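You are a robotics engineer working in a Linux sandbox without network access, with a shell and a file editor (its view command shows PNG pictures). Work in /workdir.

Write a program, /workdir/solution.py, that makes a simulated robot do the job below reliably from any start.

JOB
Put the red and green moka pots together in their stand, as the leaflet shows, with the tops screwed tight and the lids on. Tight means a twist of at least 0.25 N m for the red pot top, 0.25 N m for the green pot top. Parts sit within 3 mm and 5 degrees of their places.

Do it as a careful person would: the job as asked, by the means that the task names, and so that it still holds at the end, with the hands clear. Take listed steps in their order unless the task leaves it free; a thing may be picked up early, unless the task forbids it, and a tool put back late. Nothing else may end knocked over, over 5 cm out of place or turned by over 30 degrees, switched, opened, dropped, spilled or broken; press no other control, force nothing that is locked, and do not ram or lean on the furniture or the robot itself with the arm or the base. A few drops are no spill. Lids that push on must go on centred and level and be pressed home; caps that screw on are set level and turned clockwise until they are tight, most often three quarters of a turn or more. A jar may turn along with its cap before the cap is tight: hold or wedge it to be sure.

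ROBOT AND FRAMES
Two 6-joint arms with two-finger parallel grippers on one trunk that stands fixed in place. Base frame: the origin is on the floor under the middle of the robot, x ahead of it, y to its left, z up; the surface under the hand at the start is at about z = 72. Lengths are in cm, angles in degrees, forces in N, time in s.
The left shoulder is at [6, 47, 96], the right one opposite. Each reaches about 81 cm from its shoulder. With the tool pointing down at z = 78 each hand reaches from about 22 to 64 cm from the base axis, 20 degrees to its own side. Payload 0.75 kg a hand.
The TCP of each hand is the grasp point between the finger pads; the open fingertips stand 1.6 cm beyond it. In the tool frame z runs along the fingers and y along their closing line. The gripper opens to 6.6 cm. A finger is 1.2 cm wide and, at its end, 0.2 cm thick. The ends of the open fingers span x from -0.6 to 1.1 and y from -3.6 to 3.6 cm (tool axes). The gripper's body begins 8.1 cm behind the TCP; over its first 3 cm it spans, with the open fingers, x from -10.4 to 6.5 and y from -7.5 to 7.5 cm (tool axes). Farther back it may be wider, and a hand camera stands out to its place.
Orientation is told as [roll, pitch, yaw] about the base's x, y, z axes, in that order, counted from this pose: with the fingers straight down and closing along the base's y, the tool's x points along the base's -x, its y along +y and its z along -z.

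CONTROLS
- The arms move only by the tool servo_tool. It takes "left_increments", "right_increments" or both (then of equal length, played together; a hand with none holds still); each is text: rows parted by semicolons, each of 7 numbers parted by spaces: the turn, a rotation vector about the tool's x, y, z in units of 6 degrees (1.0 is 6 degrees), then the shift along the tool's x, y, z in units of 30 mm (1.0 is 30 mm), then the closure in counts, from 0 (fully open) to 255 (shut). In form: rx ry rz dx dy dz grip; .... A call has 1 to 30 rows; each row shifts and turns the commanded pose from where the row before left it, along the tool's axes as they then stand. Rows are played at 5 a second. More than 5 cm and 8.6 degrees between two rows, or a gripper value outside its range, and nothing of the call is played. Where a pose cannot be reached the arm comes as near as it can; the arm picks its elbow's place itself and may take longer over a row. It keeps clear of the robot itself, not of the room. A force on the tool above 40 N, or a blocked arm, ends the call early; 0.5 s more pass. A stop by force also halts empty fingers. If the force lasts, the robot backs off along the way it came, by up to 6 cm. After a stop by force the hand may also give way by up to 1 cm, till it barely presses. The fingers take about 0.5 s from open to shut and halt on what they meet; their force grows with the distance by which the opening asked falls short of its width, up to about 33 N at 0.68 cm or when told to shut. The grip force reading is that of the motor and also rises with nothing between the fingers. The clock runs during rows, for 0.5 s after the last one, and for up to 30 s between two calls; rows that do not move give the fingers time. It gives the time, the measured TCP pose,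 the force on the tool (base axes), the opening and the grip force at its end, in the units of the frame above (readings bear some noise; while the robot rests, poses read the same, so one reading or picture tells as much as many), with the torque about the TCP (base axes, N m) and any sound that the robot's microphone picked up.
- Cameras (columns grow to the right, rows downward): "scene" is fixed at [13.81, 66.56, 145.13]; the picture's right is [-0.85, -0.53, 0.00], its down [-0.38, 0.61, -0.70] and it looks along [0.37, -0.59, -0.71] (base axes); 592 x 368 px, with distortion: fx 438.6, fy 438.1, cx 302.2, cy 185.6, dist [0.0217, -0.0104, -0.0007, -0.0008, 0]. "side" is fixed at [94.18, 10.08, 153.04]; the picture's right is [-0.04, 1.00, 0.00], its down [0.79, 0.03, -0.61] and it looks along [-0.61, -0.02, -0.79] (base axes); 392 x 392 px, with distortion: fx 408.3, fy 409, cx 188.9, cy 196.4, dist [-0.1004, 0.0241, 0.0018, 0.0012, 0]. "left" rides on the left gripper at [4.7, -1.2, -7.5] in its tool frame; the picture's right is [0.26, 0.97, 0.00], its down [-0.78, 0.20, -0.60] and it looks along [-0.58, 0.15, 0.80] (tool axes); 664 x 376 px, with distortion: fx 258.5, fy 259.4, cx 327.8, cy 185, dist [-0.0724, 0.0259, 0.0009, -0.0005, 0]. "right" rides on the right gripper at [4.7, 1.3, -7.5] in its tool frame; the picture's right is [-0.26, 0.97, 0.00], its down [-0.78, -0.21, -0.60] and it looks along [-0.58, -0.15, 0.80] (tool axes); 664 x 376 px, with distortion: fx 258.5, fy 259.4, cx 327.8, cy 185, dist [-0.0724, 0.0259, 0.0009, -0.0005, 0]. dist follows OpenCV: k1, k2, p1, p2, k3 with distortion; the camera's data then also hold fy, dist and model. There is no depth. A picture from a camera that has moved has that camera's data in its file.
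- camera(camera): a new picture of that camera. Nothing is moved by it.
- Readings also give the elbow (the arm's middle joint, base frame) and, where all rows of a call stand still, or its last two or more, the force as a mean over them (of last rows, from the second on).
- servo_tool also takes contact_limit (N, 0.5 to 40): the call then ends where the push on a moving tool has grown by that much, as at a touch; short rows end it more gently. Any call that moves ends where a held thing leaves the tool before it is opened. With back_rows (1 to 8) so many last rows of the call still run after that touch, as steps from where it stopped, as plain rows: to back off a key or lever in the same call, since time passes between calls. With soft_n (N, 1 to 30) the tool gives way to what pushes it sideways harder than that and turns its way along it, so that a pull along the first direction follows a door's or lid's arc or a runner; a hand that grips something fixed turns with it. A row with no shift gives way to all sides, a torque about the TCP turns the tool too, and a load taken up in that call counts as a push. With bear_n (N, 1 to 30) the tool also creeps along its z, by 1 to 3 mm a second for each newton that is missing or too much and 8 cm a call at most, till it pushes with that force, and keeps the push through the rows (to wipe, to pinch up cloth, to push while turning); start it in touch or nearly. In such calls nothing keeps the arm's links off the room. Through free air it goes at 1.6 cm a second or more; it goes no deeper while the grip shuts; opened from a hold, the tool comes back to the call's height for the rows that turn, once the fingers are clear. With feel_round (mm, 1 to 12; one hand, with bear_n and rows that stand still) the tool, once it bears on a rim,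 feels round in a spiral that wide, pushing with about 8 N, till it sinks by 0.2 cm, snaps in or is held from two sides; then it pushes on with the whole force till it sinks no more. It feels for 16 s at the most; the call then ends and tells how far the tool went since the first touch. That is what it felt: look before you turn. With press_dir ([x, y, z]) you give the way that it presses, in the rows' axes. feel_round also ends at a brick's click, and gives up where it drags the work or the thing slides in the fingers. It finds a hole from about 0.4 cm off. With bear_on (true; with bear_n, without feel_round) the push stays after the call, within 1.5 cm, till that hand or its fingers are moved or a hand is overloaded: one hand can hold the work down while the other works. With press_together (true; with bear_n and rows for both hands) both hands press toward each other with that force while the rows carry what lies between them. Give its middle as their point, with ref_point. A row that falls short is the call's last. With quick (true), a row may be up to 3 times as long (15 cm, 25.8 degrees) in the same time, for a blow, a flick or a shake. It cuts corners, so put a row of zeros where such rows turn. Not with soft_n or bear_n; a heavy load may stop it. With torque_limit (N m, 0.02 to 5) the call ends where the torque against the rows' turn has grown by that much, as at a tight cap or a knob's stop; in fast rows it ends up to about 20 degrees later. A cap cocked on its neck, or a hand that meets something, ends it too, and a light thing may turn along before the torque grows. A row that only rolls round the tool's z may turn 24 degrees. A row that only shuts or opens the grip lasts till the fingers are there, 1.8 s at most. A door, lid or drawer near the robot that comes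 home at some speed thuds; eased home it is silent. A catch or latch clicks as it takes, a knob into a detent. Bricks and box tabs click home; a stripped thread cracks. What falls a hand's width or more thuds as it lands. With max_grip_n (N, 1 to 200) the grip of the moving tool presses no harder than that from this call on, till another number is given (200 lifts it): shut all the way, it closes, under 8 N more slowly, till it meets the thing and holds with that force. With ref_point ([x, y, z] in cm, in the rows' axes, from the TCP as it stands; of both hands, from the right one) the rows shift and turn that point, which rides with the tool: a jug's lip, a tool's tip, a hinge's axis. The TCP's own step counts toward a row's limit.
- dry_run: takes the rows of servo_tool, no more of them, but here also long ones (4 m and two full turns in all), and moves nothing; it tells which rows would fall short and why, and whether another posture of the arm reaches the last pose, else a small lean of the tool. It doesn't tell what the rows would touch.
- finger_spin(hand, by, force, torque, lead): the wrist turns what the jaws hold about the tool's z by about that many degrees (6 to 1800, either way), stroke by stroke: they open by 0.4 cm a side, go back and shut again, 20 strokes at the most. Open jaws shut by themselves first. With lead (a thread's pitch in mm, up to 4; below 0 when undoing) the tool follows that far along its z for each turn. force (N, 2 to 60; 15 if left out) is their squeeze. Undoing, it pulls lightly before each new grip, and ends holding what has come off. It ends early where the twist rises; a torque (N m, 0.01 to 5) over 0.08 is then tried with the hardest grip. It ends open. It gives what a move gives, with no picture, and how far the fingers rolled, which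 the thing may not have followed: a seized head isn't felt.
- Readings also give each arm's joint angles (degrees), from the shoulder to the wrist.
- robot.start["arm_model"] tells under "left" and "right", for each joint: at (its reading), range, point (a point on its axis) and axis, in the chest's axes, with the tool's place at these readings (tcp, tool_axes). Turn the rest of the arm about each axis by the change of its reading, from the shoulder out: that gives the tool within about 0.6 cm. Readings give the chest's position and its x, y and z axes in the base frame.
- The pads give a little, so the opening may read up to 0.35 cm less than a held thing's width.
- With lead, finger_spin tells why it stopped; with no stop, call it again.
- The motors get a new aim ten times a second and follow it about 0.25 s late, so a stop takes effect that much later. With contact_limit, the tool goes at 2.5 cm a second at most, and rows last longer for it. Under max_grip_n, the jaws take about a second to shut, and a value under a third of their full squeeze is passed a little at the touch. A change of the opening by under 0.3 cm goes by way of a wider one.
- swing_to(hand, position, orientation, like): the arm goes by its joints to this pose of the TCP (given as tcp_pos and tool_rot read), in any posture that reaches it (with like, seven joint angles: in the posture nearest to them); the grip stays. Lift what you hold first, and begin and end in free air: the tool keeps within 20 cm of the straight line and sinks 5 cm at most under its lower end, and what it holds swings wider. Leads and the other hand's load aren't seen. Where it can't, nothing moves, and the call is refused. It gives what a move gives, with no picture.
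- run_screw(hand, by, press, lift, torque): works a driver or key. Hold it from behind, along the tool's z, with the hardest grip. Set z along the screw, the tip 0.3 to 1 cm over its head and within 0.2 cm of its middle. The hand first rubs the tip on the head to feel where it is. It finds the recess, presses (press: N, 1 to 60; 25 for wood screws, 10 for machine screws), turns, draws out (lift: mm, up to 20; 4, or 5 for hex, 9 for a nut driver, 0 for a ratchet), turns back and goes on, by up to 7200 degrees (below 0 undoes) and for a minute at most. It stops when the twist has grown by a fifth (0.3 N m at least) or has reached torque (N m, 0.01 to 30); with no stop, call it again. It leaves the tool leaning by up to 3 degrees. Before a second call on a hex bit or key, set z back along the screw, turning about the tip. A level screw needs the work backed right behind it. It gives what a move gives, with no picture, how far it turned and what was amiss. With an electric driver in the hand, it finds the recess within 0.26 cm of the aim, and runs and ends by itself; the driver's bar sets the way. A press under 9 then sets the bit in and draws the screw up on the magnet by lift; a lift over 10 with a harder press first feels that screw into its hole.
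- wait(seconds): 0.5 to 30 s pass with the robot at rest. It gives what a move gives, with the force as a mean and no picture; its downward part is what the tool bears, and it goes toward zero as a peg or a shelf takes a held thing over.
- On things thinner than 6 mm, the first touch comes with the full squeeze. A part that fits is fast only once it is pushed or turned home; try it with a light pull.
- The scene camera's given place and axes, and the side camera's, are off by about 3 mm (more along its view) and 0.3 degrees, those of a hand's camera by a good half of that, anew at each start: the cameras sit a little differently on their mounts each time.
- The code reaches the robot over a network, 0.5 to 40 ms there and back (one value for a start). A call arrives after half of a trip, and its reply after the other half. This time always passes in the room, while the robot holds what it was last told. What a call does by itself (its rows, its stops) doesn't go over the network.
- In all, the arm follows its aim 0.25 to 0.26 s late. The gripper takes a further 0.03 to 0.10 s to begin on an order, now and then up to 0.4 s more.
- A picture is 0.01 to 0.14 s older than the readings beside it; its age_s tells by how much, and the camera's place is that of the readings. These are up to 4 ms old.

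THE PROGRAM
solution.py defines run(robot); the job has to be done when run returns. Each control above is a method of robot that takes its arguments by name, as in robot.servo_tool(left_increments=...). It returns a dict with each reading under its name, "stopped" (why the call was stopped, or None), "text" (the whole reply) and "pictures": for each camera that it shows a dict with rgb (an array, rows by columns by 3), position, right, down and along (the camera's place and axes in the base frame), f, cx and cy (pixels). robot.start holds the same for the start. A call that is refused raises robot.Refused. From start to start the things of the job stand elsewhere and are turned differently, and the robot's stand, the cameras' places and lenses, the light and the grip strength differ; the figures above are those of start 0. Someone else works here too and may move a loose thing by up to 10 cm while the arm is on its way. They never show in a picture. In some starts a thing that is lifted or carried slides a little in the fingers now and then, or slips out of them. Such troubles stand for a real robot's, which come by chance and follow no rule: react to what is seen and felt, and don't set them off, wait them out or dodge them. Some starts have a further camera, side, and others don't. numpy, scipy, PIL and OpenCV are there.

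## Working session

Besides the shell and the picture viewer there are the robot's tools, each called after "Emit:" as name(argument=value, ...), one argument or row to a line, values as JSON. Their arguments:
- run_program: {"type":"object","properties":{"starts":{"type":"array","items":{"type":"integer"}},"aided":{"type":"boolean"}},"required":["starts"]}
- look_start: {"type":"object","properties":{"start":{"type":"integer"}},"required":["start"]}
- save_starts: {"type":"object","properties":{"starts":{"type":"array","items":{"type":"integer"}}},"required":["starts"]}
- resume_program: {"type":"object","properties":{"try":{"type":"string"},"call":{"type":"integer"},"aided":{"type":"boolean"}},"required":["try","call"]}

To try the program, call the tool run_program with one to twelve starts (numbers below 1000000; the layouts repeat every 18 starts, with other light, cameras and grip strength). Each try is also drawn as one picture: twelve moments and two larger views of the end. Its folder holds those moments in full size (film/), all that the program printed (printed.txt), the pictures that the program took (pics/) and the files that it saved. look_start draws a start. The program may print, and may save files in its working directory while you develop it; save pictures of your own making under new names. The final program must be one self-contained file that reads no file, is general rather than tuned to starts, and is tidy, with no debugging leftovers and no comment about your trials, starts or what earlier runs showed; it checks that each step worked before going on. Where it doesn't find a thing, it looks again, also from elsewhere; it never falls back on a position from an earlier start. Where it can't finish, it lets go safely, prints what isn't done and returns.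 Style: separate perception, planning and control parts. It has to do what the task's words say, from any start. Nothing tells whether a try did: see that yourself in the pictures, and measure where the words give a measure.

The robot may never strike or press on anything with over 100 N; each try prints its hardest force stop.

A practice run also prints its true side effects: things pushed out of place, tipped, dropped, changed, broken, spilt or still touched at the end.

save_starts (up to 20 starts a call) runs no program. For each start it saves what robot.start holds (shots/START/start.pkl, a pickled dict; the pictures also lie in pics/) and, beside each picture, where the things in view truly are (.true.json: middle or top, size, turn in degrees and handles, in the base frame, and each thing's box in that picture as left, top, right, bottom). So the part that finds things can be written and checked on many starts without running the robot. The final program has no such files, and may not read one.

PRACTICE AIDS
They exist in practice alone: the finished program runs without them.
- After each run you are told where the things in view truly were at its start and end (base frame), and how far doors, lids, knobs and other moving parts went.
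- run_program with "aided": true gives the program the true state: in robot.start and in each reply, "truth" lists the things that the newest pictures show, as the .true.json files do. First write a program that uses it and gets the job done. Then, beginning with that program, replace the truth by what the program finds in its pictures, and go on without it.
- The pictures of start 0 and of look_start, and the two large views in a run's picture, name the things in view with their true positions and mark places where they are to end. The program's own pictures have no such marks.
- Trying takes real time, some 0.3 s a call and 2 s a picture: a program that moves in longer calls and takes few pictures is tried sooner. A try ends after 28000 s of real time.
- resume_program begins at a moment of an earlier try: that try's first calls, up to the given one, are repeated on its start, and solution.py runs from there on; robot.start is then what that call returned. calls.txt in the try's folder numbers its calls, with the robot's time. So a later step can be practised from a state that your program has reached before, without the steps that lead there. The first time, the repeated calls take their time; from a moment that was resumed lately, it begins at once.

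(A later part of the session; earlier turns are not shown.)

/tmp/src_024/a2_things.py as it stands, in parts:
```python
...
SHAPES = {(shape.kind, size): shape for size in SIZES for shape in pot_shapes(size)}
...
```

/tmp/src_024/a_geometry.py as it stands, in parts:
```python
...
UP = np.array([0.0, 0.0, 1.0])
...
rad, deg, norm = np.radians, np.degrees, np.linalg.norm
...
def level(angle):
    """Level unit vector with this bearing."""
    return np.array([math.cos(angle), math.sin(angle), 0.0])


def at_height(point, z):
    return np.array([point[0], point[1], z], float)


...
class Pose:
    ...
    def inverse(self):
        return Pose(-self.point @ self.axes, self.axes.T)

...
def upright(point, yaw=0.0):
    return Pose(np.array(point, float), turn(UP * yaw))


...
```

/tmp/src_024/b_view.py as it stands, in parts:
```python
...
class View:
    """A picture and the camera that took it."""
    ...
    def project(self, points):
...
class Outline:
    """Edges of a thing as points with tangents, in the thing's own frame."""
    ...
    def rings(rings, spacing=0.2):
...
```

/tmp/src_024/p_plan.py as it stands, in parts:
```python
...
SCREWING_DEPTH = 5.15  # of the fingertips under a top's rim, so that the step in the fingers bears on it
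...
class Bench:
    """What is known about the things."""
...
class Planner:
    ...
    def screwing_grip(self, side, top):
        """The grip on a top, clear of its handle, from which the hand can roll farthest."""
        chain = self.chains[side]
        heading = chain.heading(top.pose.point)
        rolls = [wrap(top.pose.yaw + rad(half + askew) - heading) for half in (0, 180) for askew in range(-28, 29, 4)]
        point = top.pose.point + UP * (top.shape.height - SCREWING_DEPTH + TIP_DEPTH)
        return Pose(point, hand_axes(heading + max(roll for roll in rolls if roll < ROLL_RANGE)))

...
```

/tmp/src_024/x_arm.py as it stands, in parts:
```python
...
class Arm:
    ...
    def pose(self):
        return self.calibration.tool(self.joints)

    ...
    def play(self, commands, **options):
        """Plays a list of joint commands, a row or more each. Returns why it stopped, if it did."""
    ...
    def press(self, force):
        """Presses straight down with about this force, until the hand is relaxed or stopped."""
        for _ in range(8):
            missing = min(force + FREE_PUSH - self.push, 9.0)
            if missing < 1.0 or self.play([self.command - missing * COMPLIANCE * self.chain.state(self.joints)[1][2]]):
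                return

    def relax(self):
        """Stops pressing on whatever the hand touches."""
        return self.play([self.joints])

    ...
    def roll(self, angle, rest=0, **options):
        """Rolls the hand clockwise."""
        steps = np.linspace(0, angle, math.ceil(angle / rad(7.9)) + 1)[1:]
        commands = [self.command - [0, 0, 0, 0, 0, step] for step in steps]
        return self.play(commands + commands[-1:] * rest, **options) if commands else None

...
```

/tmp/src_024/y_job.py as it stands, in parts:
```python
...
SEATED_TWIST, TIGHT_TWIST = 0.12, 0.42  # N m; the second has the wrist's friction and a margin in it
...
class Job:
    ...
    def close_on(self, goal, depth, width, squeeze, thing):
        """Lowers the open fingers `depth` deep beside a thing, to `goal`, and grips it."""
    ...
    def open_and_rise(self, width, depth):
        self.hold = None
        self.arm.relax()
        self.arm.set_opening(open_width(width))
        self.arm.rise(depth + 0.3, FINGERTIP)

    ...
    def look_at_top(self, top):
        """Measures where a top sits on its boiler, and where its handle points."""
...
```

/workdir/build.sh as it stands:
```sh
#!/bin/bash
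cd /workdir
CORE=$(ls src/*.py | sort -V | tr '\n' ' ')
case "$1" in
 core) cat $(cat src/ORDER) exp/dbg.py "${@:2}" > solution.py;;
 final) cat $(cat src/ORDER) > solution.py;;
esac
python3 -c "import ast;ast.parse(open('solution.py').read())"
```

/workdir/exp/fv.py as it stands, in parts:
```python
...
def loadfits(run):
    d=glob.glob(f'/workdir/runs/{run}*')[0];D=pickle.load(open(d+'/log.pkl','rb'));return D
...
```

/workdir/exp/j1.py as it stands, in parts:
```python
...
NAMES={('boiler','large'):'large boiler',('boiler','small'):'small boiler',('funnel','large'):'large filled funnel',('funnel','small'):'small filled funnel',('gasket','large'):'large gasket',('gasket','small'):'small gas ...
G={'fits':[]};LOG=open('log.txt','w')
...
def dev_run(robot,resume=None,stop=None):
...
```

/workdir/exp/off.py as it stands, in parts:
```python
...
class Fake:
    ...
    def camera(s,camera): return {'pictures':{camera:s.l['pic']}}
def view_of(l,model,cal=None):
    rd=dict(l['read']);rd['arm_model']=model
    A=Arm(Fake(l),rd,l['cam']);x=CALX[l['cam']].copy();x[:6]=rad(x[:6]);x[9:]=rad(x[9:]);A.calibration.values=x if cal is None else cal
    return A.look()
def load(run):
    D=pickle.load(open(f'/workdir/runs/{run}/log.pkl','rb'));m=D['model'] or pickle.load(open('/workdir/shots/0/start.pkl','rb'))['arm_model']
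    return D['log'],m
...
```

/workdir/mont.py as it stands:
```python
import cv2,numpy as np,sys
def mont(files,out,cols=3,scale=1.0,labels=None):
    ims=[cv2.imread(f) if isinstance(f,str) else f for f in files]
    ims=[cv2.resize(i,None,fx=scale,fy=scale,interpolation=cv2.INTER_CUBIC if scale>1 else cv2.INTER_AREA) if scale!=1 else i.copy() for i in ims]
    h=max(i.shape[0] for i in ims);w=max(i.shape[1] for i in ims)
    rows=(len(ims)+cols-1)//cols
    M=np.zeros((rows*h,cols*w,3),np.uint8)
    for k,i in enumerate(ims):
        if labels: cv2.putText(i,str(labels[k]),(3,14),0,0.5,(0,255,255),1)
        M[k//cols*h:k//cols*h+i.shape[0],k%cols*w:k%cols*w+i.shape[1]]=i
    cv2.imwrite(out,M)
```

```bash
cd /workdir/exp && cat fv.py | head -50; cat > side.py <<'E'
from fv import *
import sys
out=[]
for run in ['024_start52','024_start36','024_start39']:
    D=loadfits(run)
    for i,e in enumerate(D['log'][:24]):
        p=e['pic'];v=View(p)
        T=e.get('truth') or {}
        for n in ('green pot top','red pot top'):
            t=D['log'][0].get('truth',{}).get(n) or T.get(n)
            if not t: continue
            c=at_height(t['centre'],t['foot_top_z'][0]+3)+1.6*level(rad(t['yaw']))
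            px=v.project(c);r=c-v.camera.point
            if 60<px[0]<600 and 50<px[1]<320:
                el=deg(math.atan2(-r[2],norm(r[:2])))
                out.append((el+norm(r)*1.0,run,i,n,px,el,norm(r)))
out.sort(key=lambda o:o[0])
ims=[]
for o in out[:12]:
    print(o);D=loadfits(o[1]);im=D['log'][o[2]]['pic']['rgb'][:,:,::-1];x,y=map(int,o[4])
    im=cv2.copyMakeBorder(im,80,80,80,80,0);ims.append(cv2.resize(im[y+20:y+140,x+20:x+140],None,fx=3,fy=3,interpolation=cv2.INTER_CUBIC))
mont(ims,'/workdir/v/m.png',4,1,list(range(len(ims))))
E
python3 side.py
```

```text
"""show logged fits: fv.py RUN pic[:k] ..."""
from off import *
import glob
def loadfits(run):
    d=glob.glob(f'/workdir/runs/{run}*')[0];D=pickle.load(open(d+'/log.pkl','rb'));return D
def fview(D,f,mask=True):
    v=view_of(D['log'][f['pic']],D['model'],f['cal'])
    if mask: v.free=np.unpackbits(f['free'])[:v.free.size].reshape(v.free.shape).astype(np.float32)
    return v
def thing_of(f,which='prior'):
    sh=f['key'] and SHAPES[f['key']];return Thing(Outline.rings(sh.rings) if sh else STAND_OUTLINE,Pose(*f[which]),sh)
if __name__=='__main__':
    D=loadfits(sys.argv[1]);ims=[];lab=[]
    for a in sys.argv[2:]:
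        p,k=(list(map(int,a.split(':')))+[0])[:2];f=[f for f in D['fits'] if f['pic']==p][k];v=fview(D,f);t=thing_of(f,'fit')
        o=Outline(t.outline.points[::2],t.outline.tangents[::2]);o=Outline(o.points[v.sees(t.pose.to_world(o.points))],None)
        ims.append(cv2.resize(draw(v,o,t.pose,3,half=85 if t.shape else 170),(510,510)));lab.append(f'{a} {t} {f["support"]:.2f}')
    mont(ims,'/workdir/v/m.png',min(3,len(ims)),1,lab)
(np.float64(48.01305267416913), '024_start52', 23, 'red pot top', array([542.85, 253.44]), np.float64(26.753930734957287), np.float64(21.25912193921184))
(np.float64(49.38314957977319), '024_start39', 23, 'red pot top', array([504.04, 272.18]), np.float64(29.95916955507176), np.float64(19.42398002470143))
(np.float64(61.20604314866541), '024_start52', 22, 'green pot top', array([102.36, 297.68]), np.float64(22.28740018477822), np.float64(38.91864296388719))
(np.float64(62.34970142406766), '024_start52', 22, 'red pot top', array([491.47, 193.68]), np.float64(38.78801880288917), np.float64(23.56168262117849))
(np.float64(62.809098522180356), '024_start39', 22, 'green pot top', array([125.8 , 300.32]), np.float64(20.928928203139847), np.float64(41.88017031904051))
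(np.float64(64.3520314919294), '024_start39', 22, 'red pot top', array([472.05, 212.14]), np.float64(41.99057805079548), np.float64(22.361453441133918))
(np.float64(68.46046082910529), '024_start36', 23, 'red pot top', array([470.91, 173.5 ]), np.float64(47.73039570619745), np.float64(20.73006512290784))
(np.float64(70.0330742702699), '024_start36', 22, 'red pot top', array([500.22, 136.52]), np.float64(50.04839013466246), np.float64(19.98468413560744))
(np.float64(72.791774757841), '024_start39', 17, 'red pot top', array([499.45, 132.23]), np.float64(31.447350708158073), np.float64(41.34442404968293))
(np.float64(73.3893965953294), '024_start36', 17, 'red pot top', array([497.12, 127.69]), np.float64(31.847437084492647), np.float64(41.541959510836755))
(np.float64(75.14973017301892), '024_start36', 6, 'green pot top', array([149.84,  60.84]), np.float64(36.986834580572065), np.float64(38.16289559244686))
(np.float64(75.45960462116875), '024_start39', 6, 'green pot top', array([165.6 ,  57.52]), np.float64(39.649813353313974), np.float64(35.80979126785477))
```

View /workdir/v/m.png

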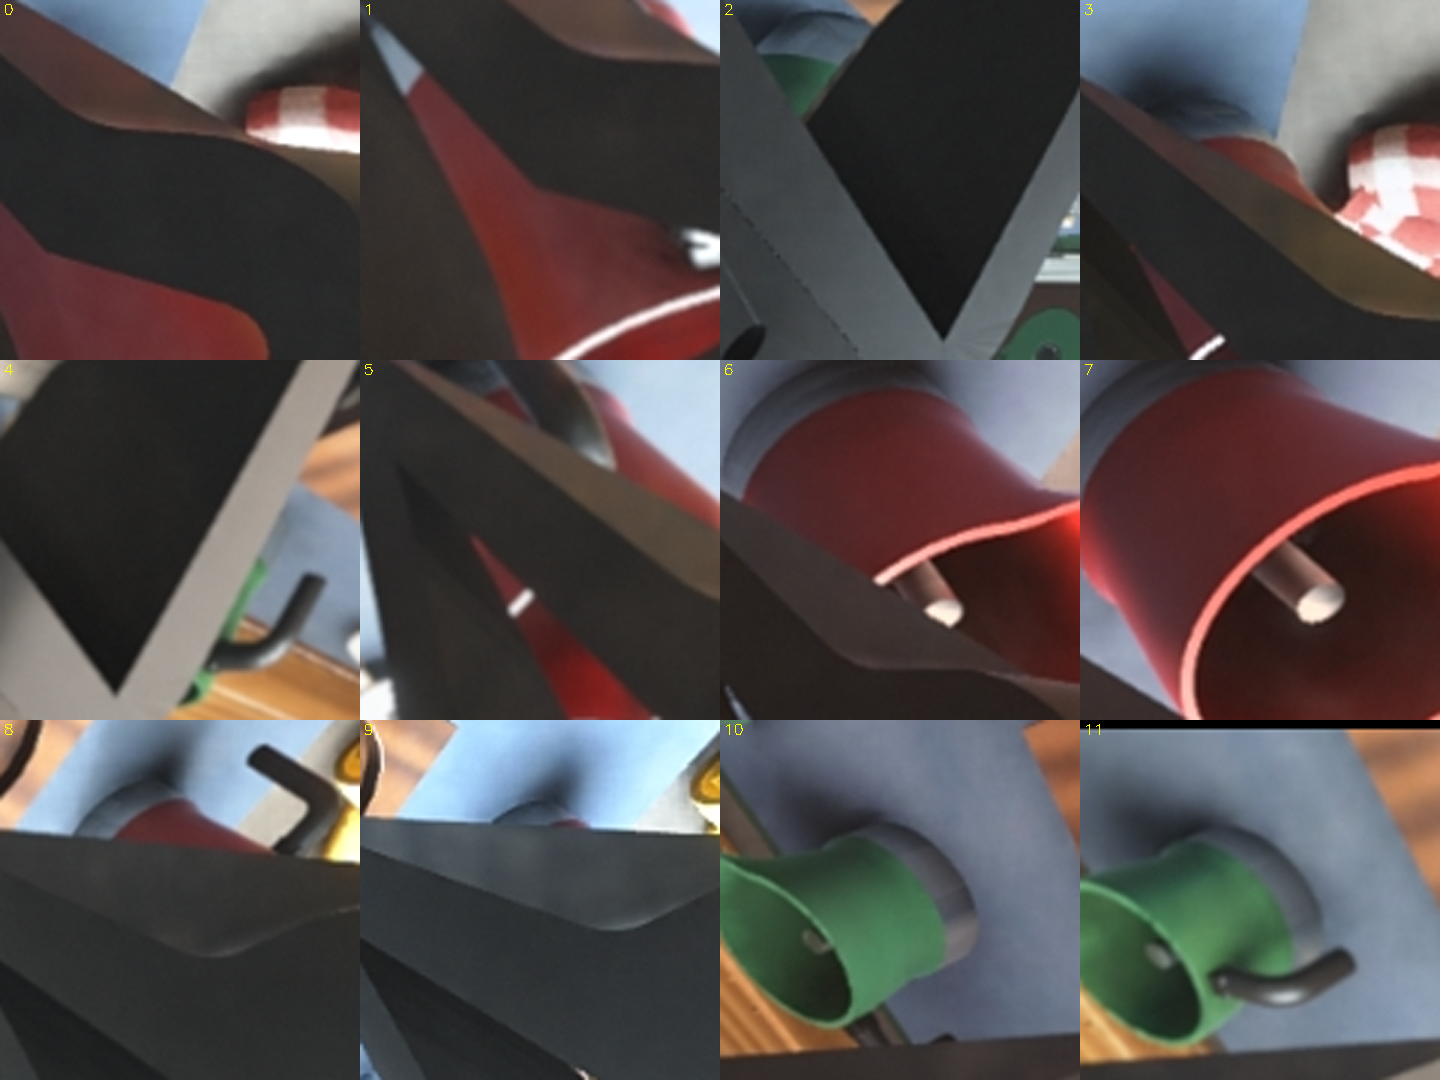

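View /workdir/runs/024_start52/film/10_875s.png

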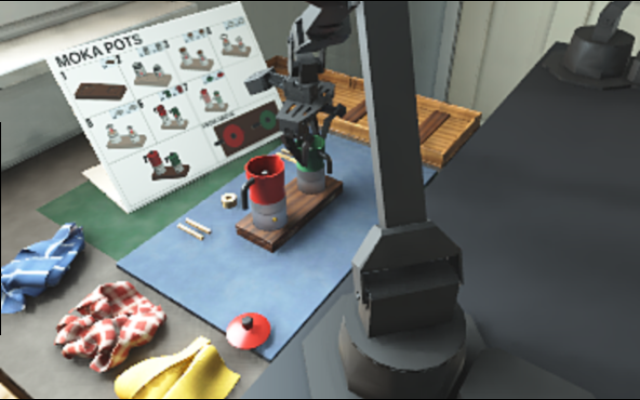

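```bash
cd /workdir/exp && cat off.py | head -40; cat > side2.py <<'E'
from fv import *
import sys
ims=[]
for run,i,size in [('024_start36',23,'large'),('024_start36',22,'large'),('024_start36',6,'small'),('024_start39',6,'small')]:
    D=loadfits(run);S=pickle.load(open(glob.glob(f'/workdir/runs/{run}*')[0]+'/states.pkl','rb'));S=S[min(S)]
    e=D['log'][i];v=view_of(e,D['model'],S['arms'][e['side'] if 'side' in e else e['cam']][0]);sh=SHAPES['top',size]
    foot=S['parts']['top',size][0];px=v.project(foot+UP*3.2);x,y=map(int,px);h=70;k=6
    im=cv2.copyMakeBorder(v.rgb[:,:,::-1],h,h,h,h,0)[y:y+2*h,x:x+2*h];im=cv2.resize(im,None,fx=k,fy=k,interpolation=cv2.INTER_CUBIC)
    im=np.uint8(255*(im/255)**.7)
    R=sh.radius
    for r,z,c in [(R,sh.height,(0,255,255)),(R-.05,0,(255,255,0)),(R-.05,1.5,(255,0,255)),(R-.3,2.1,(0,255,0))]:
        for q in v.project(foot+Outline.rings([(r,z)],0.35).points): cv2.circle(im,tuple(np.int32(((q-[x-h,y-h])+.5)*k)),2,c,-1)
    ims.append(im)
mont(ims,'/workdir/v/m.png',2,1,list(range(len(ims))))
E
python3 side2.py
```

```text
"""offline: load the core + a log, rebuild views"""
import sys,pickle
sys.path.insert(0,'/workdir')
from mont import mont
exec(''.join(open('/workdir/'+f).read() for f in open('/workdir/src/ORDER').read().split()+['exp/dbg.py']))
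class Fake:
    def __init__(s,l): s.l=l
    def camera(s,camera): return {'pictures':{camera:s.l['pic']}}
def view_of(l,model,cal=None):
    rd=dict(l['read']);rd['arm_model']=model
    A=Arm(Fake(l),rd,l['cam']);x=CALX[l['cam']].copy();x[:6]=rad(x[:6]);x[9:]=rad(x[9:]);A.calibration.values=x if cal is None else cal
    return A.look()
def load(run):
    D=pickle.load(open(f'/workdir/runs/{run}/log.pkl','rb'));m=D['model'] or pickle.load(open('/workdir/shots/0/start.pkl','rb'))['arm_model']
    return D['log'],m
def draw(v,outl,pose,scale=3,crop=None,half=110):
    im=cv2.resize(v.rgb[:,:,::-1],None,fx=scale,fy=scale,interpolation=cv2.INTER_CUBIC)
    px=v.project(pose.to_world(outl.points))
    for p in px: cv2.circle(im,tuple(((p+.5)*scale-.5).round().astype(int)),1,(0,255,0),-1)
    c=(px.mean(0) if crop is None else np.array(crop))*scale
    im=cv2.copyMakeBorder(im,*[half*scale]*4,cv2.BORDER_CONSTANT);c=c.astype(int)
    return im[c[1]:c[1]+2*half*scale,c[0]:c[0]+2*half*scale]

NAMES={('boiler','large'):'large boiler',('boiler','small'):'small boiler',('funnel','large'):'large filled funnel',('funnel','small'):'small filled funnel',('gasket','large'):'large gasket',('gasket','small'):'small gasket',('plate','large'):'large filter plate',('plate','small'):'small filter plate',('top','large'):'red pot top',('top','small'):'green pot top',('lid','large'):'red pot lid',('lid','small'):'green pot lid'}
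def foot(T,key):
    t=T[NAMES[key]];c=at_height(t['centre'],t['foot_top_z'][0])
    return c+1.6*level(rad(t['yaw'])) if key[0]=='top' else c
```

View /workdir/v/m.png

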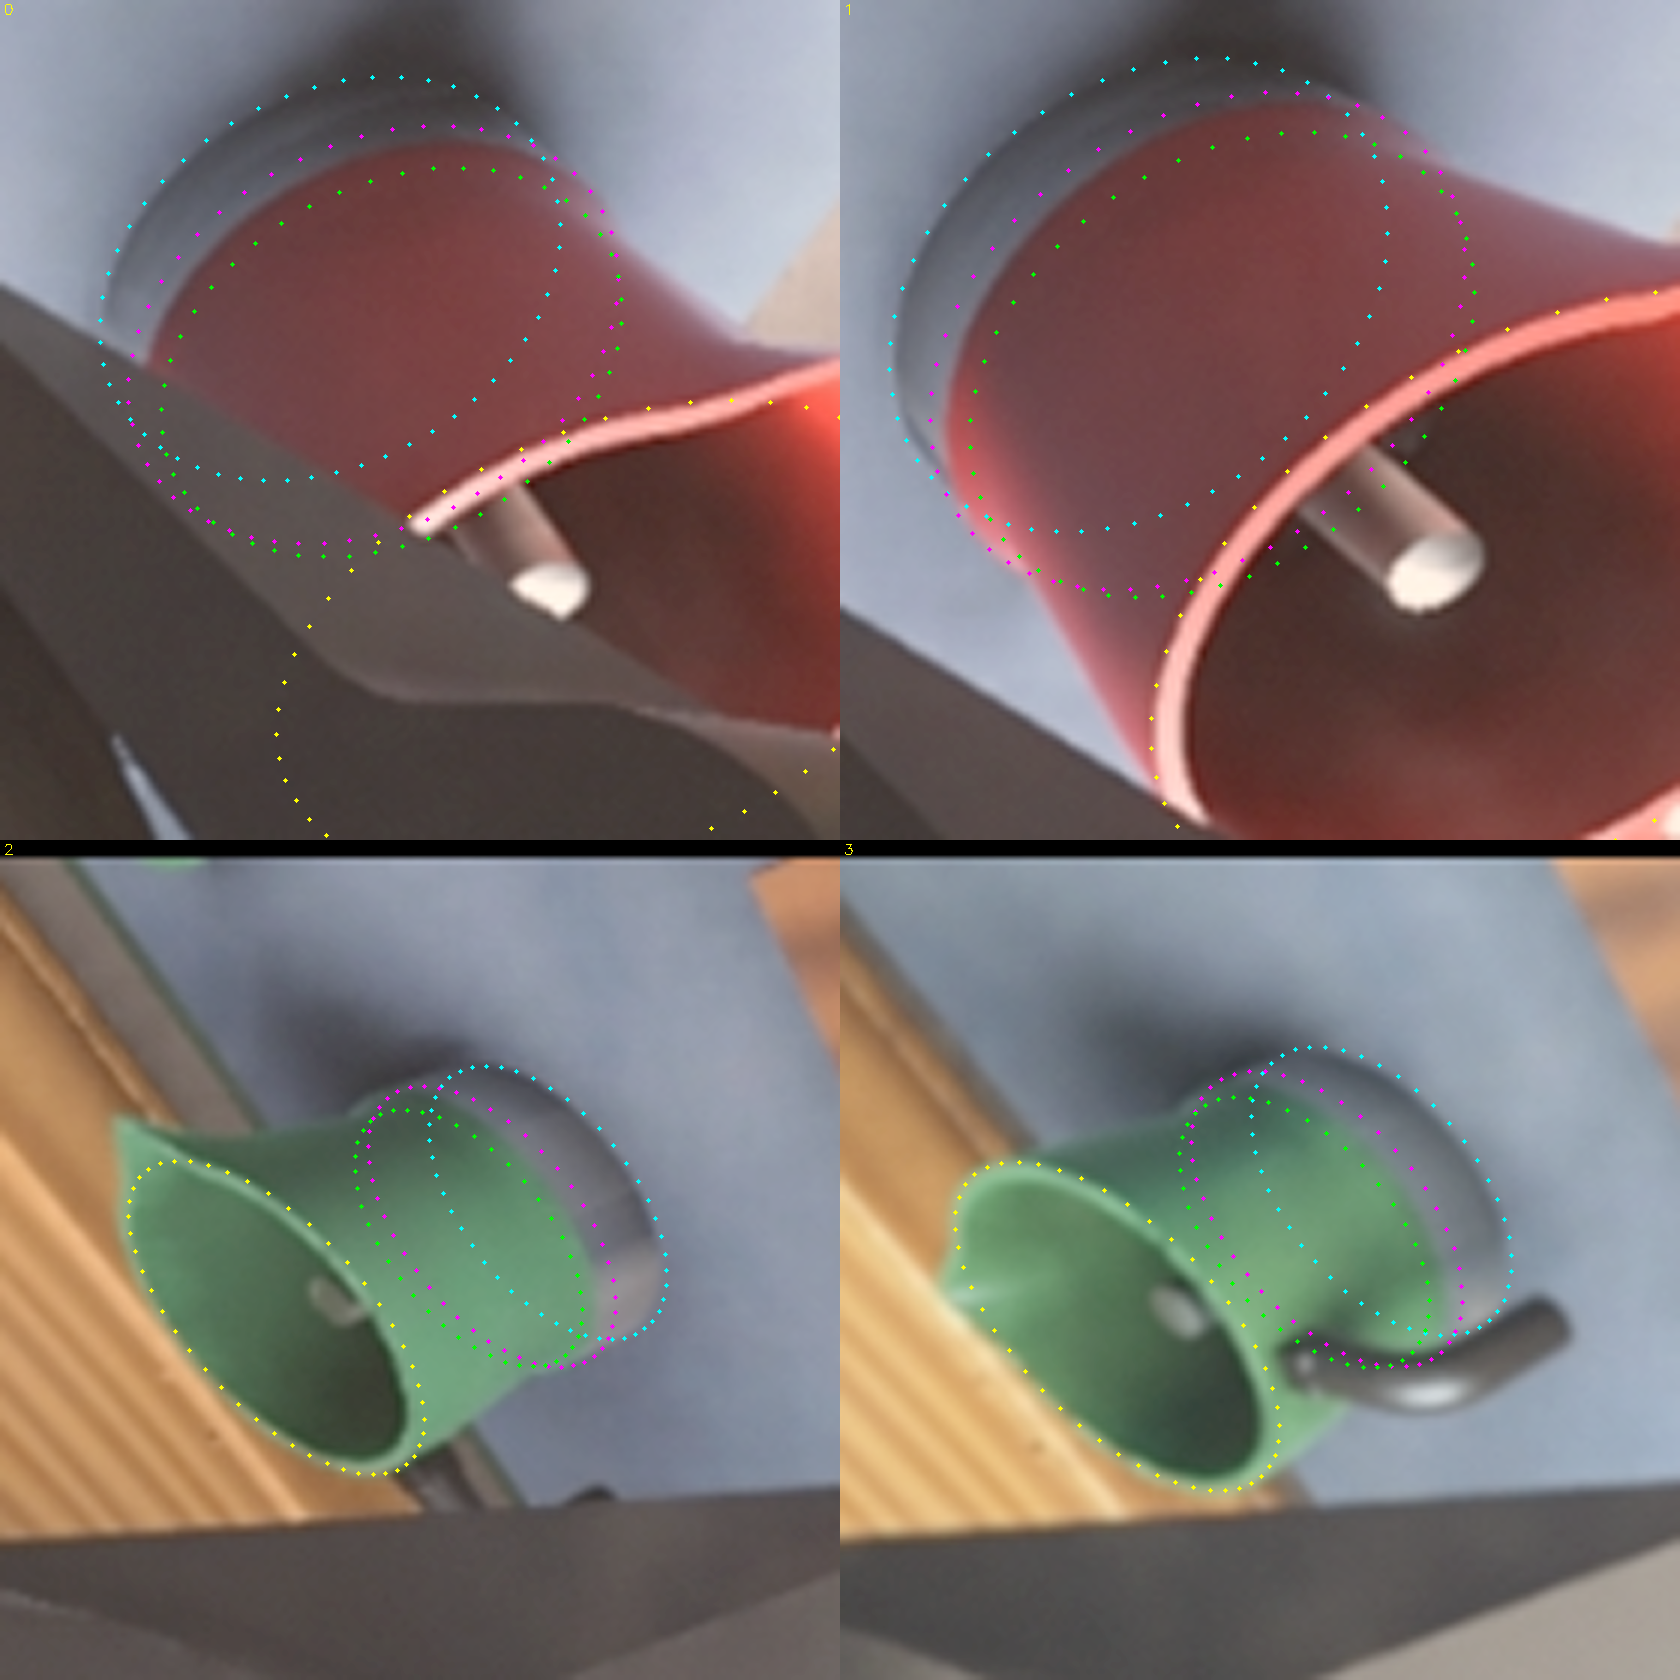

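```bash
cd /workdir && cat exp/dbg.py exp/k1.py exp/go.py; sed -n 735,742p runs/024_start52/trace.txt | cut -c1-400; for s in 36 38 39 52; do grep -m1 "grip (0.0, 200)" runs/024_start$s/log.txt | cut -c1-200; done
```

```text
import pickle
np.set_printoptions(precision=2,suppress=True,linewidth=200)
class Rec:
    """records pictures and truth"""
    def __init__(s,robot):
        s.r=robot;s.start=robot.start;s.Refused=robot.Refused;s.last=dict(robot.start);s.log=[];s.truth={};s.tag='';s.n=0;s.note(robot.start);s.f=open('trace.txt','w')
    def note(s,r):
        for t in (r.get('truth') or []): s.truth[t['name']]=t
    def __getattr__(s,name):
        def f(**k):
            r=getattr(s.r,name)(**k);s.last.update(r);s.note(r);s.n+=1
            if name!='camera':
                d='left' if ('left_increments' in k or k.get('hand')=='left') else 'right'
                s.f.write(f"{s.n} {name} {d} rows {k.get(d+'_increments','').count(';')+1} { {a:b for a,b in k.items() if not a.endswith('increments')} } p {r.get(d+'_tcp_pos')} rot {r.get(d+'_tool_rot')} F {r.get(d+'_contact_force')} M {r.get(d+'_moment')} w {r.get(d+'_grip_width')} {r.get(d+'_finger_force')} {[l for l in r['text'].split(chr(10)) if not l.startswith(('left','right','chest','time','stops so'))]}\n");s.f.flush()
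            if name=='camera': s.log.append(dict(tag=s.tag,n=s.n,cam=k['camera'],pic=r['pictures'][k['camera']],truth=dict(s.truth),read={k:v for k,v in s.last.items() if k not in('pictures','text','truth')}))
            return r
        return f
    def save(s,**k): pickle.dump(dict(log=s.log,model=s.start.get('arm_model'),**k),open('log.pkl','wb'))
def tr(R,*ns):
    for n in ns:
        t=R.truth[n];print('   truth',n,t['centre'],'yaw',t['yaw'],'tilt',t['tilt'],t['foot_top_z'])
def show(A,tag):
    L=A.readings;d=A.side;P=A.pose
    print(tag,'#',A.robot.n,'p',P.point,'rpy',Rotation.from_matrix(P.axes@TOOL_DOWN).as_euler('xyz',degrees=True).round(1),'F',L[d+'_contact_force'],'M',L[d+'_moment'],'w',L[d+'_grip_width'],L[d+'_finger_force'],[l[:150] for l in L['text'].split('\n') if not l.startswith(('left','right','chest','time','stops so'))] or '')
CALX={'left':np.array([0.27,0.48,-0.33,-1.76,1.48,1.54,0.14,0.03,0.11,0.11,-0.28,-0.03]),'right':np.array([0.67,0.26,0,-1.15,-0.38,0.73,-0.08,0.08,-0.02,0.01,-0.11,-0.01])}
def arms0(robot):
    R=Rec(robot);rd=dict(robot.start)
    if 'arm_model' not in rd: rd['arm_model']=pickle.load(open('/workdir/shots/0/start.pkl','rb'))['arm_model']
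    out=[]
    for s in('left','right'):
        A=Arm(R,rd,s);x=CALX[s].copy();x[:6]=rad(x[:6]);x[9:]=rad(x[9:]);A.calibration.values=x;out.append(A)
    return R,*out
DEBUG=[]
def tau(A):
    _,J,_=A.chain.state(A.joints)
    return -(J[:3].T@np.array(A.read('contact_force'))/100+J[3:].T@np.array(A.read('moment')))
def screw(job,top):
    side=job.planner.screwing_side(top.pose.point)[0];A=job.use(side);sh=top.shape
    A.aim_opening(OPEN_WIDTH)
    g=job.planner.screwing_grip(side,top)
    job.travel(g.shifted(UP*look_height(sh)))
    top.pose=measure(A.look(),top,rise=.3,tilt=.02)
    g=job.planner.screwing_grip(side,top).shifted(-UP*2.6)
    job.close_on(g,5.0,5.85,200,top)
    def rep(tag):
        A.play([A.command]*4);print(tag,'dq',deg(A.command-A.joints),'tau',tau(A),brief(A),'tilt %.1f'%deg(A.pose.tilt),flush=True)
    rep('0')
    for j,ds in ((1,(1,1)),(2,(1,1)),(1,(1,1)),(2,(1,1)),(0,(.7,-1.4,.7)),(3,(1,-2,1)),(4,(1,-2,1)),(1,(1,)),(2,(1,))):
        for d in ds:
            c=A.command.copy();c[j]+=rad(d);s=A.play([c]);rep(f'j{j} {d} {s}')
    A.relax();raise KeyError('dev')
Job.screw=screw
_loose=Bench.loose
Bench.loose=lambda b:[p for p in _loose(b) if p.shape.size=='large' and p.shape.kind in('boiler','top')]
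def run(robot): dev_run(robot)
def run(robot): dev_run(robot)
806 servo_tool left rows 1 {} p [40.03, 16.95, 84.0] rot [-2.0, -0.5, 116.6] F [0.0, -0.5, 3.0] M [0.16, 0.21, 0.05] w 6.45 0.2 []
807 servo_tool left rows 1 {} p [40.12, 16.99, 83.71] rot [-2.4, -0.3, 116.6] F [1.8, -1.5, 3.8] M [0.1, 0.24, 0.05] w 6.45 0.1 []
808 servo_tool left rows 1 {} p [40.15, 16.96, 83.29] rot [-2.4, -0.3, 116.6] F [2.0, -0.9, 4.7] M [0.14, 0.19, 0.07] w 6.45 0.0 []
809 servo_tool left rows 1 {} p [40.11, 17.0, 82.92] rot [-2.4, -0.3, 116.6] F [2.7, -2.1, 4.7] M [0.14, 0.22, 0.01] w 6.45 0.0 []
810 servo_tool left rows 1 {} p [40.11, 17.01, 82.48] rot [-2.4, -0.2, 116.7] F [2.1, -1.5, 3.6] M [0.2, 0.16, 0.0] w 6.45 0.1 []
811 servo_tool left rows 1 {} p [40.08, 16.96, 82.09] rot [-2.4, -0.1, 116.6] F [1.4, -1.1, 5.1] M [0.2, 0.15, -0.05] w 6.45 0.2 []
812 servo_tool left rows 1 {} p [40.05, 16.93, 81.82] rot [-2.4, -0.1, 116.6] F [2.5, -1.5, 4.1] M [0.19, 0.16, -0.03] w 6.45 0.0 []
813 servo_tool left rows 1 {} p [39.92, 16.83, 81.65] rot [-2.0, -0.2, 116.7] F [0.3, 1.1, 2.8] M [-0.03, -0.1, -0.05] w 6.45 0.0 []
  grip (0.0, 200) p [41.42 15.7  83.85] F [2.3, -1.9, 6.5] M [0.12, 0.22, -0.01] w 5.85 24.3 
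  grip (0.0, 200) p [40.32 19.12 84.08] F [1.9, -1.0, 7.3] M [0.21, -0.19, -0.02] w 5.88 33.2 
  grip (0.0, 200) p [39.85 29.04 83.97] F [-3.2, 1.6, 7.3] M [-0.1, -0.19, -0.03] w 5.81 32.9 
```

```bash
cd /workdir && cat > exp/k2.py <<'E'
def both(job,size):
    G['R'].camera(camera='scene');T=G['R'].truth
    a,b=T[NAMES['top',size]],T[NAMES['boiler',size]]
    return 'top %s %s t%s boiler %s rel %.0f'%(a['yaw'],a['foot_top_z'][0],a['tilt'],b['yaw'],(b['yaw']-a['yaw'])%360)
def screw(job,top):
    global SCREWING_DEPTH
    sh=top.shape;SCREWING_DEPTH=sh.height-2.4;width=sh.held_width-.2
    def rep(tag,t=True):
        A=job.arm;L=A.readings;d=A.side
        print(tag,'tip %.2f'%(A.pose.point[2]-1.6-top.pose.point[2]),'F',L[d+'_contact_force'][2],'Mz',L[d+'_moment'][2],'w',L[d+'_grip_width'],L[d+'_finger_force'],'tilt %.1f'%deg(A.pose.tilt),both(job,sh.size) if t else '',file=G['out'],flush=True)
    G['out']=open('exp.txt','a')
    for stroke in range(4):
        job.look_at_top(top);A=job.arm
        job.close_on(job.planner.screwing_grip(A.side,top),SCREWING_DEPTH,width,200,top);grasp=A.pose.inverse@top.pose
        rep('grip');A.press(11);rep('p11',0)
        s=A.roll(A.roll_room,torque_limit=SEATED_TWIST);rep('rolled %s'%bool(s))
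        if s and A.roll_room>rad(70):
            for f in (12,16,20,24):
                A.press(f);A.play([A.command]*4);rep('p%d'%f,0)
                if A.pose.point[2]-1.6-top.pose.point[2]<1.2: break
            else:
                for i in range(10):
                    A.press(24);s=A.roll(rad(6),rest=3);rep('r%d %s'%(i,s))
                    if s or A.twist>.62 or A.pose.point[2]-1.6-top.pose.point[2]<1.2: break
            A.relax();job.open_and_rise(width,SCREWING_DEPTH+1);rep('end');break
        top.pose=upright(top.pose.point,(A.pose@grasp).yaw);job.open_and_rise(width,SCREWING_DEPTH)
    raise KeyError('dev')
Job.screw=screw
_loose=Bench.loose
Bench.loose=lambda b:[p for p in _loose(b) if p.shape.size=='small' and p.shape.kind in('boiler','top')]
def run(robot): dev_run(robot)
E
./build.sh core exp/j1.py exp/k2.py
```

```text
(no output)
```

Emit:
run_program(
  starts=[36,52,39,38],
  aided=true,
)

```text
start 36: the program did not end by itself; ended at 22338 s after 27192 calls; force stops 0; side effects: none; picture: runs/025_start36/film.png
truly, at the start (base frame, cm): pot stand middle [44.9, 9.1, 74.4], turned -90.0 degrees; large boiler middle [33.3, 22.7, 76.3], turned -90.0 degrees; large filled funnel middle [57.7, 32.9, 75.9], turned -165.0 degrees; large gasket middle [33.4, 4.5, 73.6], turned -90.0 degrees; large filter plate middle [55.8, 23.1, 74.5], turned -90.0 degrees; red pot lid middle [31.0, 32.5, 74.7], turned -89.0 degrees; small boiler middle [36.0, -4.4, 75.9], turned -176.0 degrees; small filled funnel middle [55.4, -13.8, 75.5], turned 5.0 degrees; small gasket middle [33.3, 13.5, 73.6], turned -90.0 degrees; small filter plate middle [55.9, -4.9, 74.5], turned -90.0 degrees; green pot lid middle [35.3, -14.2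, 74.7], turned 121.0 degrees; red pot top middle [45.8, 30.1, 76.9], turned -180.0 degrees; green pot top middle [46.1, -11.9, 76.4], turned -180.0 degrees; moka parts board middle [44.4, 9.1, 73.4], turned -90.0 degrees; walnut divider middle [37.7, -32.5, 73.0], turned -90.0 degrees; walnut divider middle [55.0, -32.5, 73.0], turned -90.0 degrees
truly, at the end (base frame, cm): pot stand middle [41.8, 8.8, 74.4], turned -90.0 degrees; large boiler middle [33.0, 22.5, 76.3], turned -90.0 degrees; large filled funnel middle [57.6, 32.3, 75.9], turned -165.0 degrees; large gasket middle [32.9, 4.3, 73.6], turned -90.0 degrees; large filter plate middle [55.5, 22.7, 74.5], turned -90.0 degrees; red pot lid middle [30.9, 32.3, 74.7], turned -90.0 degrees; small boiler middle [42.0, 2.9, 77.4], turned -148.0 degrees; small filled funnel middle [54.7, -14.2, 75.5], turned 5.0 degrees; small gasket middle [33.0, 13.3, 73.6], turned -90.0 degrees; small filter plate middle [55.4, -5.3, 74.5], turned -90.0 degrees; green pot lid middle [34.6, -14.4, 74.7], turned 120.0 degrees; red pot top middle [45.6, 29.7, 76.9], turned 180.0 degrees; green pot top middle [48.0, -12.4, 76.4], turned -158.0 degrees; yellow bar cloth middle [35.3, 45.5, 74.1]; walnut divider middle [37.7, -32.5, 73.0], turned -90.0 degrees; red napkin middle [51.1, 44.3, 73.6]
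Setback: the small top isn't where it was
Setback: the small top didn't stay where it was put
Setback: the fingers met something on their way to the small top
Setback: the small top isn't where it was
Setback: the fingers met something on their way to the small top
Setback: the fingers met something on their way to the small top
Setback: the fingers met something on their way to the small top
Stopped: the fingers met something on their way to the small top
Not done: the large boiler isn't in its place; the large funnel isn't in its place; the large gasket isn't in its place; the large plate isn't in its place; the large top isn't in its place; the large lid isn't in its place; the small funnel isn't in its place; the small gasket isn't in its place; the small plate isn't in its place; the small top isn't in its place; the small lid isn't in its place
calls 27192 pics 2001 t 22338.3 real 24126

start 52: the program ran to its end; ended at 3798 s after 4705 calls; force stops 0; side effects: pot small top is still touched; picture: runs/025_start52/film.png
truly, at the start (base frame, cm): pot stand middle [40.2, 23.0, 74.4], turned -90.0 degrees; large boiler middle [28.6, 36.6, 76.3], turned -90.0 degrees; large filled funnel middle [53.8, 20.1, 75.9], turned 148.0 degrees; large gasket middle [29.8, 19.0, 73.6], turned -122.0 degrees; large filter plate middle [51.1, 37.0, 74.5], turned -90.0 degrees; red pot lid middle [28.4, 48.2, 74.7], turned 149.0 degrees; small boiler middle [30.2, 10.3, 75.9], turned -32.0 degrees; small filled funnel middle [54.1, 27.1, 75.5], turned -178.0 degrees; small gasket middle [28.6, 27.4, 73.6], turned -90.0 degrees; small filter plate middle [51.3, 9.0, 74.5], turned -90.0 degrees; green pot lid middle [29.8, -1.1, 74.7], turned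 -18.0 degrees; red pot top middle [41.5, 45.5, 76.9], turned 125.0 degrees; green pot top middle [42.7, 5.1, 76.4], turned 106.0 degrees; walnut divider middle [32.7, -17.5, 73.0], turned -90.0 degrees; walnut divider middle [50.0, -17.5, 73.0], turned -90.0 degrees; moka parts board middle [39.7, 23.0, 73.4], turned -90.0 degrees
truly, at the end (base frame, cm): pot stand middle [40.2, 22.9, 74.4], turned -90.0 degrees; large boiler middle [28.6, 36.5, 76.3], turned -90.0 degrees; large filled funnel middle [53.8, 20.0, 75.9], turned 148.0 degrees; large gasket middle [29.8, 18.9, 73.6], turned -121.0 degrees; large filter plate middle [51.1, 37.0, 74.5], turned -90.0 degrees; red pot lid middle [28.4, 48.1, 74.7], turned 149.0 degrees; small boiler middle [40.4, 16.8, 77.4], turned -17.0 degrees; small filled funnel middle [54.2, 27.0, 75.5], turned -178.0 degrees; small gasket middle [28.7, 27.3, 73.6], turned -90.0 degrees; small filter plate middle [51.3, 9.0, 74.5], turned -90.0 degrees; green pot lid middle [29.9, -1.2, 74.7], turned -18.0 degrees; red pot top middle [41.5, 45.4, 76.9], turned 125.0 degrees; green pot top middle [27.8, 47.6, 97.6], turned -180.0 degrees; yellow bar cloth middle [30.3, 60.5, 74.1]; red napkin middle [46.1, 59.3, 73.6]; moka parts board middle [39.7, 22.9, 73.4], turned -90.0 degrees
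Setback: the small top slipped out of the fingers
Stopped: the small top can't be found
Not done: the large boiler isn't in its place; the large funnel isn't in its place; the large gasket isn't in its place; the large plate isn't in its place; the large top isn't in its place; the large lid isn't in its place; the small funnel isn't in its place; the small gasket isn't in its place; the small plate isn't in its place; the small top isn't in its place; the small lid isn't in its place
calls 4705 pics 370 t 3798.0 real 4256

start 39: the program ran to its end; ended at 10368 s after 13197 calls; force stops 0; side effects: pot small top is still touched; picture: runs/025_start39/film.png
truly, at the start (base frame, cm): pot stand middle [40.2, 12.5, 74.4], turned -89.0 degrees; large boiler middle [28.4, 26.0, 76.3], turned -89.0 degrees; large filled funnel middle [49.2, 8.0, 75.9], turned 37.0 degrees; large gasket middle [52.1, -8.7, 73.6], turned 132.0 degrees; large filter plate middle [50.9, 26.7, 74.5], turned -89.0 degrees; red pot lid middle [28.2, 35.3, 74.7], turned -89.0 degrees; small boiler middle [27.8, 4.9, 75.9], turned -59.0 degrees; small filled funnel middle [51.1, 17.7, 75.5], turned -89.0 degrees; small gasket middle [27.2, 13.4, 73.6], turned 28.0 degrees; small filter plate middle [51.5, -1.3, 74.5], turned -89.0 degrees; green pot lid middle [29.2, -10.7, 74.7], turned -89.0 degrees; red pot top middle [39.0, 32.2, 76.9], turned 0.0 degrees; green pot top middle [40.7, -5.9, 76.4], turned -116.0 degrees; moka parts board middle [39.7, 12.5, 73.4], turned -89.0 degrees; walnut divider middle [32.7, -27.5, 73.0], turned -90.0 degrees; moka leaflet middle [71.9, 7.4, 85.3], turned -92.0 degrees
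truly, at the end (base frame, cm): pot stand middle [40.3, 12.2, 74.4], turned -89.0 degrees; large boiler middle [28.5, 25.6, 76.3], turned -89.0 degrees; large filled funnel middle [49.4, 7.8, 75.9], turned 37.0 degrees; large gasket middle [52.4, -8.9, 73.6], turned 132.0 degrees; large filter plate middle [51.0, 26.5, 74.5], turned -89.0 degrees; red pot lid middle [28.3, 34.9, 74.7], turned -89.0 degrees; small boiler middle [40.6, 6.2, 77.4], turned -46.0 degrees; small filled funnel middle [51.2, 17.5, 75.5], turned -89.0 degrees; small gasket middle [27.3, 13.1, 73.6], turned 28.0 degrees; small filter plate middle [51.7, -1.5, 74.5], turned -89.0 degrees; green pot lid middle [29.4, -11.0, 74.7], turned -89.0 degrees; red pot top middle [39.1, 31.9, 76.9], turned 0.0 degrees; green pot top middle [30.7, 46.2, 94.3], turned -1.0 degrees; yellow bar cloth middle [30.4, 50.4, 74.1]; red napkin middle [46.1, 49.2, 73.6]; walnut divider middle [32.7, -27.5, 73.0], turned -90.0 degrees
Setback: the small top slipped out of the fingers
Setback: the small top slipped out of the fingers
Setback: the small top slipped out of the fingers
Setback: the small top slipped out of the fingers
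Stopped: the small top can't be found
Not done: the large boiler isn't in its place; the large funnel isn't in its place; the large gasket isn't in its place; the large plate isn't in its place; the large top isn't in its place; the large lid isn't in its place; the small funnel isn't in its place; the small gasket isn't in its place; the small plate isn't in its place; the small top isn't in its place; the small lid isn't in its place
calls 13197 pics 1058 t 10367.6 real 11298

start 38: the program did not end by itself; ended at 26200 s after 31675 calls; force stops 0; side effects: pot small top is still touched; picture: runs/025_start38/film.png
truly, at the start (base frame, cm): pot stand middle [43.0, -2.2, 74.4], turned 87.0 degrees; large boiler middle [32.6, 12.9, 76.3], turned -91.0 degrees; large filled funnel middle [57.3, -7.9, 75.9], turned 125.0 degrees; large gasket middle [36.6, 21.9, 73.6], turned -100.0 degrees; large filter plate middle [55.1, 13.0, 74.5], turned -91.0 degrees; red pot lid middle [41.7, 14.0, 74.7], turned -177.0 degrees; small boiler middle [31.1, -10.5, 75.9], turned -55.0 degrees; small filled funnel middle [51.7, 0.6, 75.5], turned -69.0 degrees; small gasket middle [30.4, 3.5, 73.6], turned 92.0 degrees; small filter plate middle [54.9, -15.0, 74.5], turned -91.0 degrees; green pot lid middle [30.4, -22.0, 74.7], turned -173.0 degrees; red pot top middle [56.2, 20.6, 76.9], turned 172.0 degrees; green pot top middle [50.5, -24.0, 76.4], turned -17.0 degrees; moka parts board middle [43.5, -0.9, 73.4], turned -91.0 degrees; walnut divider middle [37.7, -42.5, 73.0], turned -90.0 degrees; yellow bar cloth middle [35.4, 35.4, 74.1]
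truly, at the end (base frame, cm): pot stand middle [40.1, -3.8, 74.4], turned 86.0 degrees; large boiler middle [32.8, 12.8, 76.3], turned -90.0 degrees; large filled funnel middle [57.7, -7.9, 75.9], turned 126.0 degrees; large gasket middle [36.8, 21.8, 73.6], turned -100.0 degrees; large filter plate middle [55.3, 13.0, 74.5], turned -90.0 degrees; red pot lid middle [41.9, 14.0, 74.7], turned -176.0 degrees; small boiler middle [40.6, 2.3, 77.4], turned -25.0 degrees; small filled funnel middle [52.0, 0.7, 75.5], turned -68.0 degrees; small gasket middle [30.7, 3.4, 73.6], turned 93.0 degrees; small filter plate middle [55.2, -15.0, 74.5], turned -90.0 degrees; green pot lid middle [30.8, -22.1, 74.7], turned -172.0 degrees; red pot top middle [56.3, 20.7, 76.9], turned 173.0 degrees; green pot top middle [49.7, -22.3, 76.4], turned -29.0 degrees; walnut divider middle [55.0, -42.5, 73.0], turned -90.0 degrees; oak linen tray middle [59.2, -42.5, 73.8], turned -90.0 degrees; moka parts board middle [43.8, -0.9, 73.4], turned -90.0 degrees
```

```bash
cd /workdir; for s in 36 38 39 52; do echo == $s; grep -c "== step" runs/025_start$s/log.txt; grep -n "SETBACK" runs/025_start$s/log.txt | head -20; done; du -sh runs; df -h /workdir | tail -1
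```

```text
== 36
985
1799:!! SETBACK 1 the small top isn't where it was | lost small top
6356:!! SETBACK 2 the small top didn't stay where it was put | lost small top
7978:!! SETBACK 3 the fingers met something on their way to the small top | lost None
7982:!! SETBACK 4 the small top isn't where it was | lost small top
8074:!! SETBACK 5 the fingers met something on their way to the small top | lost None
8166:!! SETBACK 6 the fingers met something on their way to the small top | lost None
== 38
1096
== 39
490
1508:!! SETBACK 1 the small top slipped out of the fingers | lost small top
2284:!! SETBACK 2 the small top slipped out of the fingers | lost small top
3077:!! SETBACK 3 the small top slipped out of the fingers | lost small top
4142:!! SETBACK 4 the small top slipped out of the fingers | lost small top
== 52
150
1274:!! SETBACK 1 the small top slipped out of the fingers | lost small top
5.2G	runs
/dev/vda        252G  6.7G   75G   9% /
```

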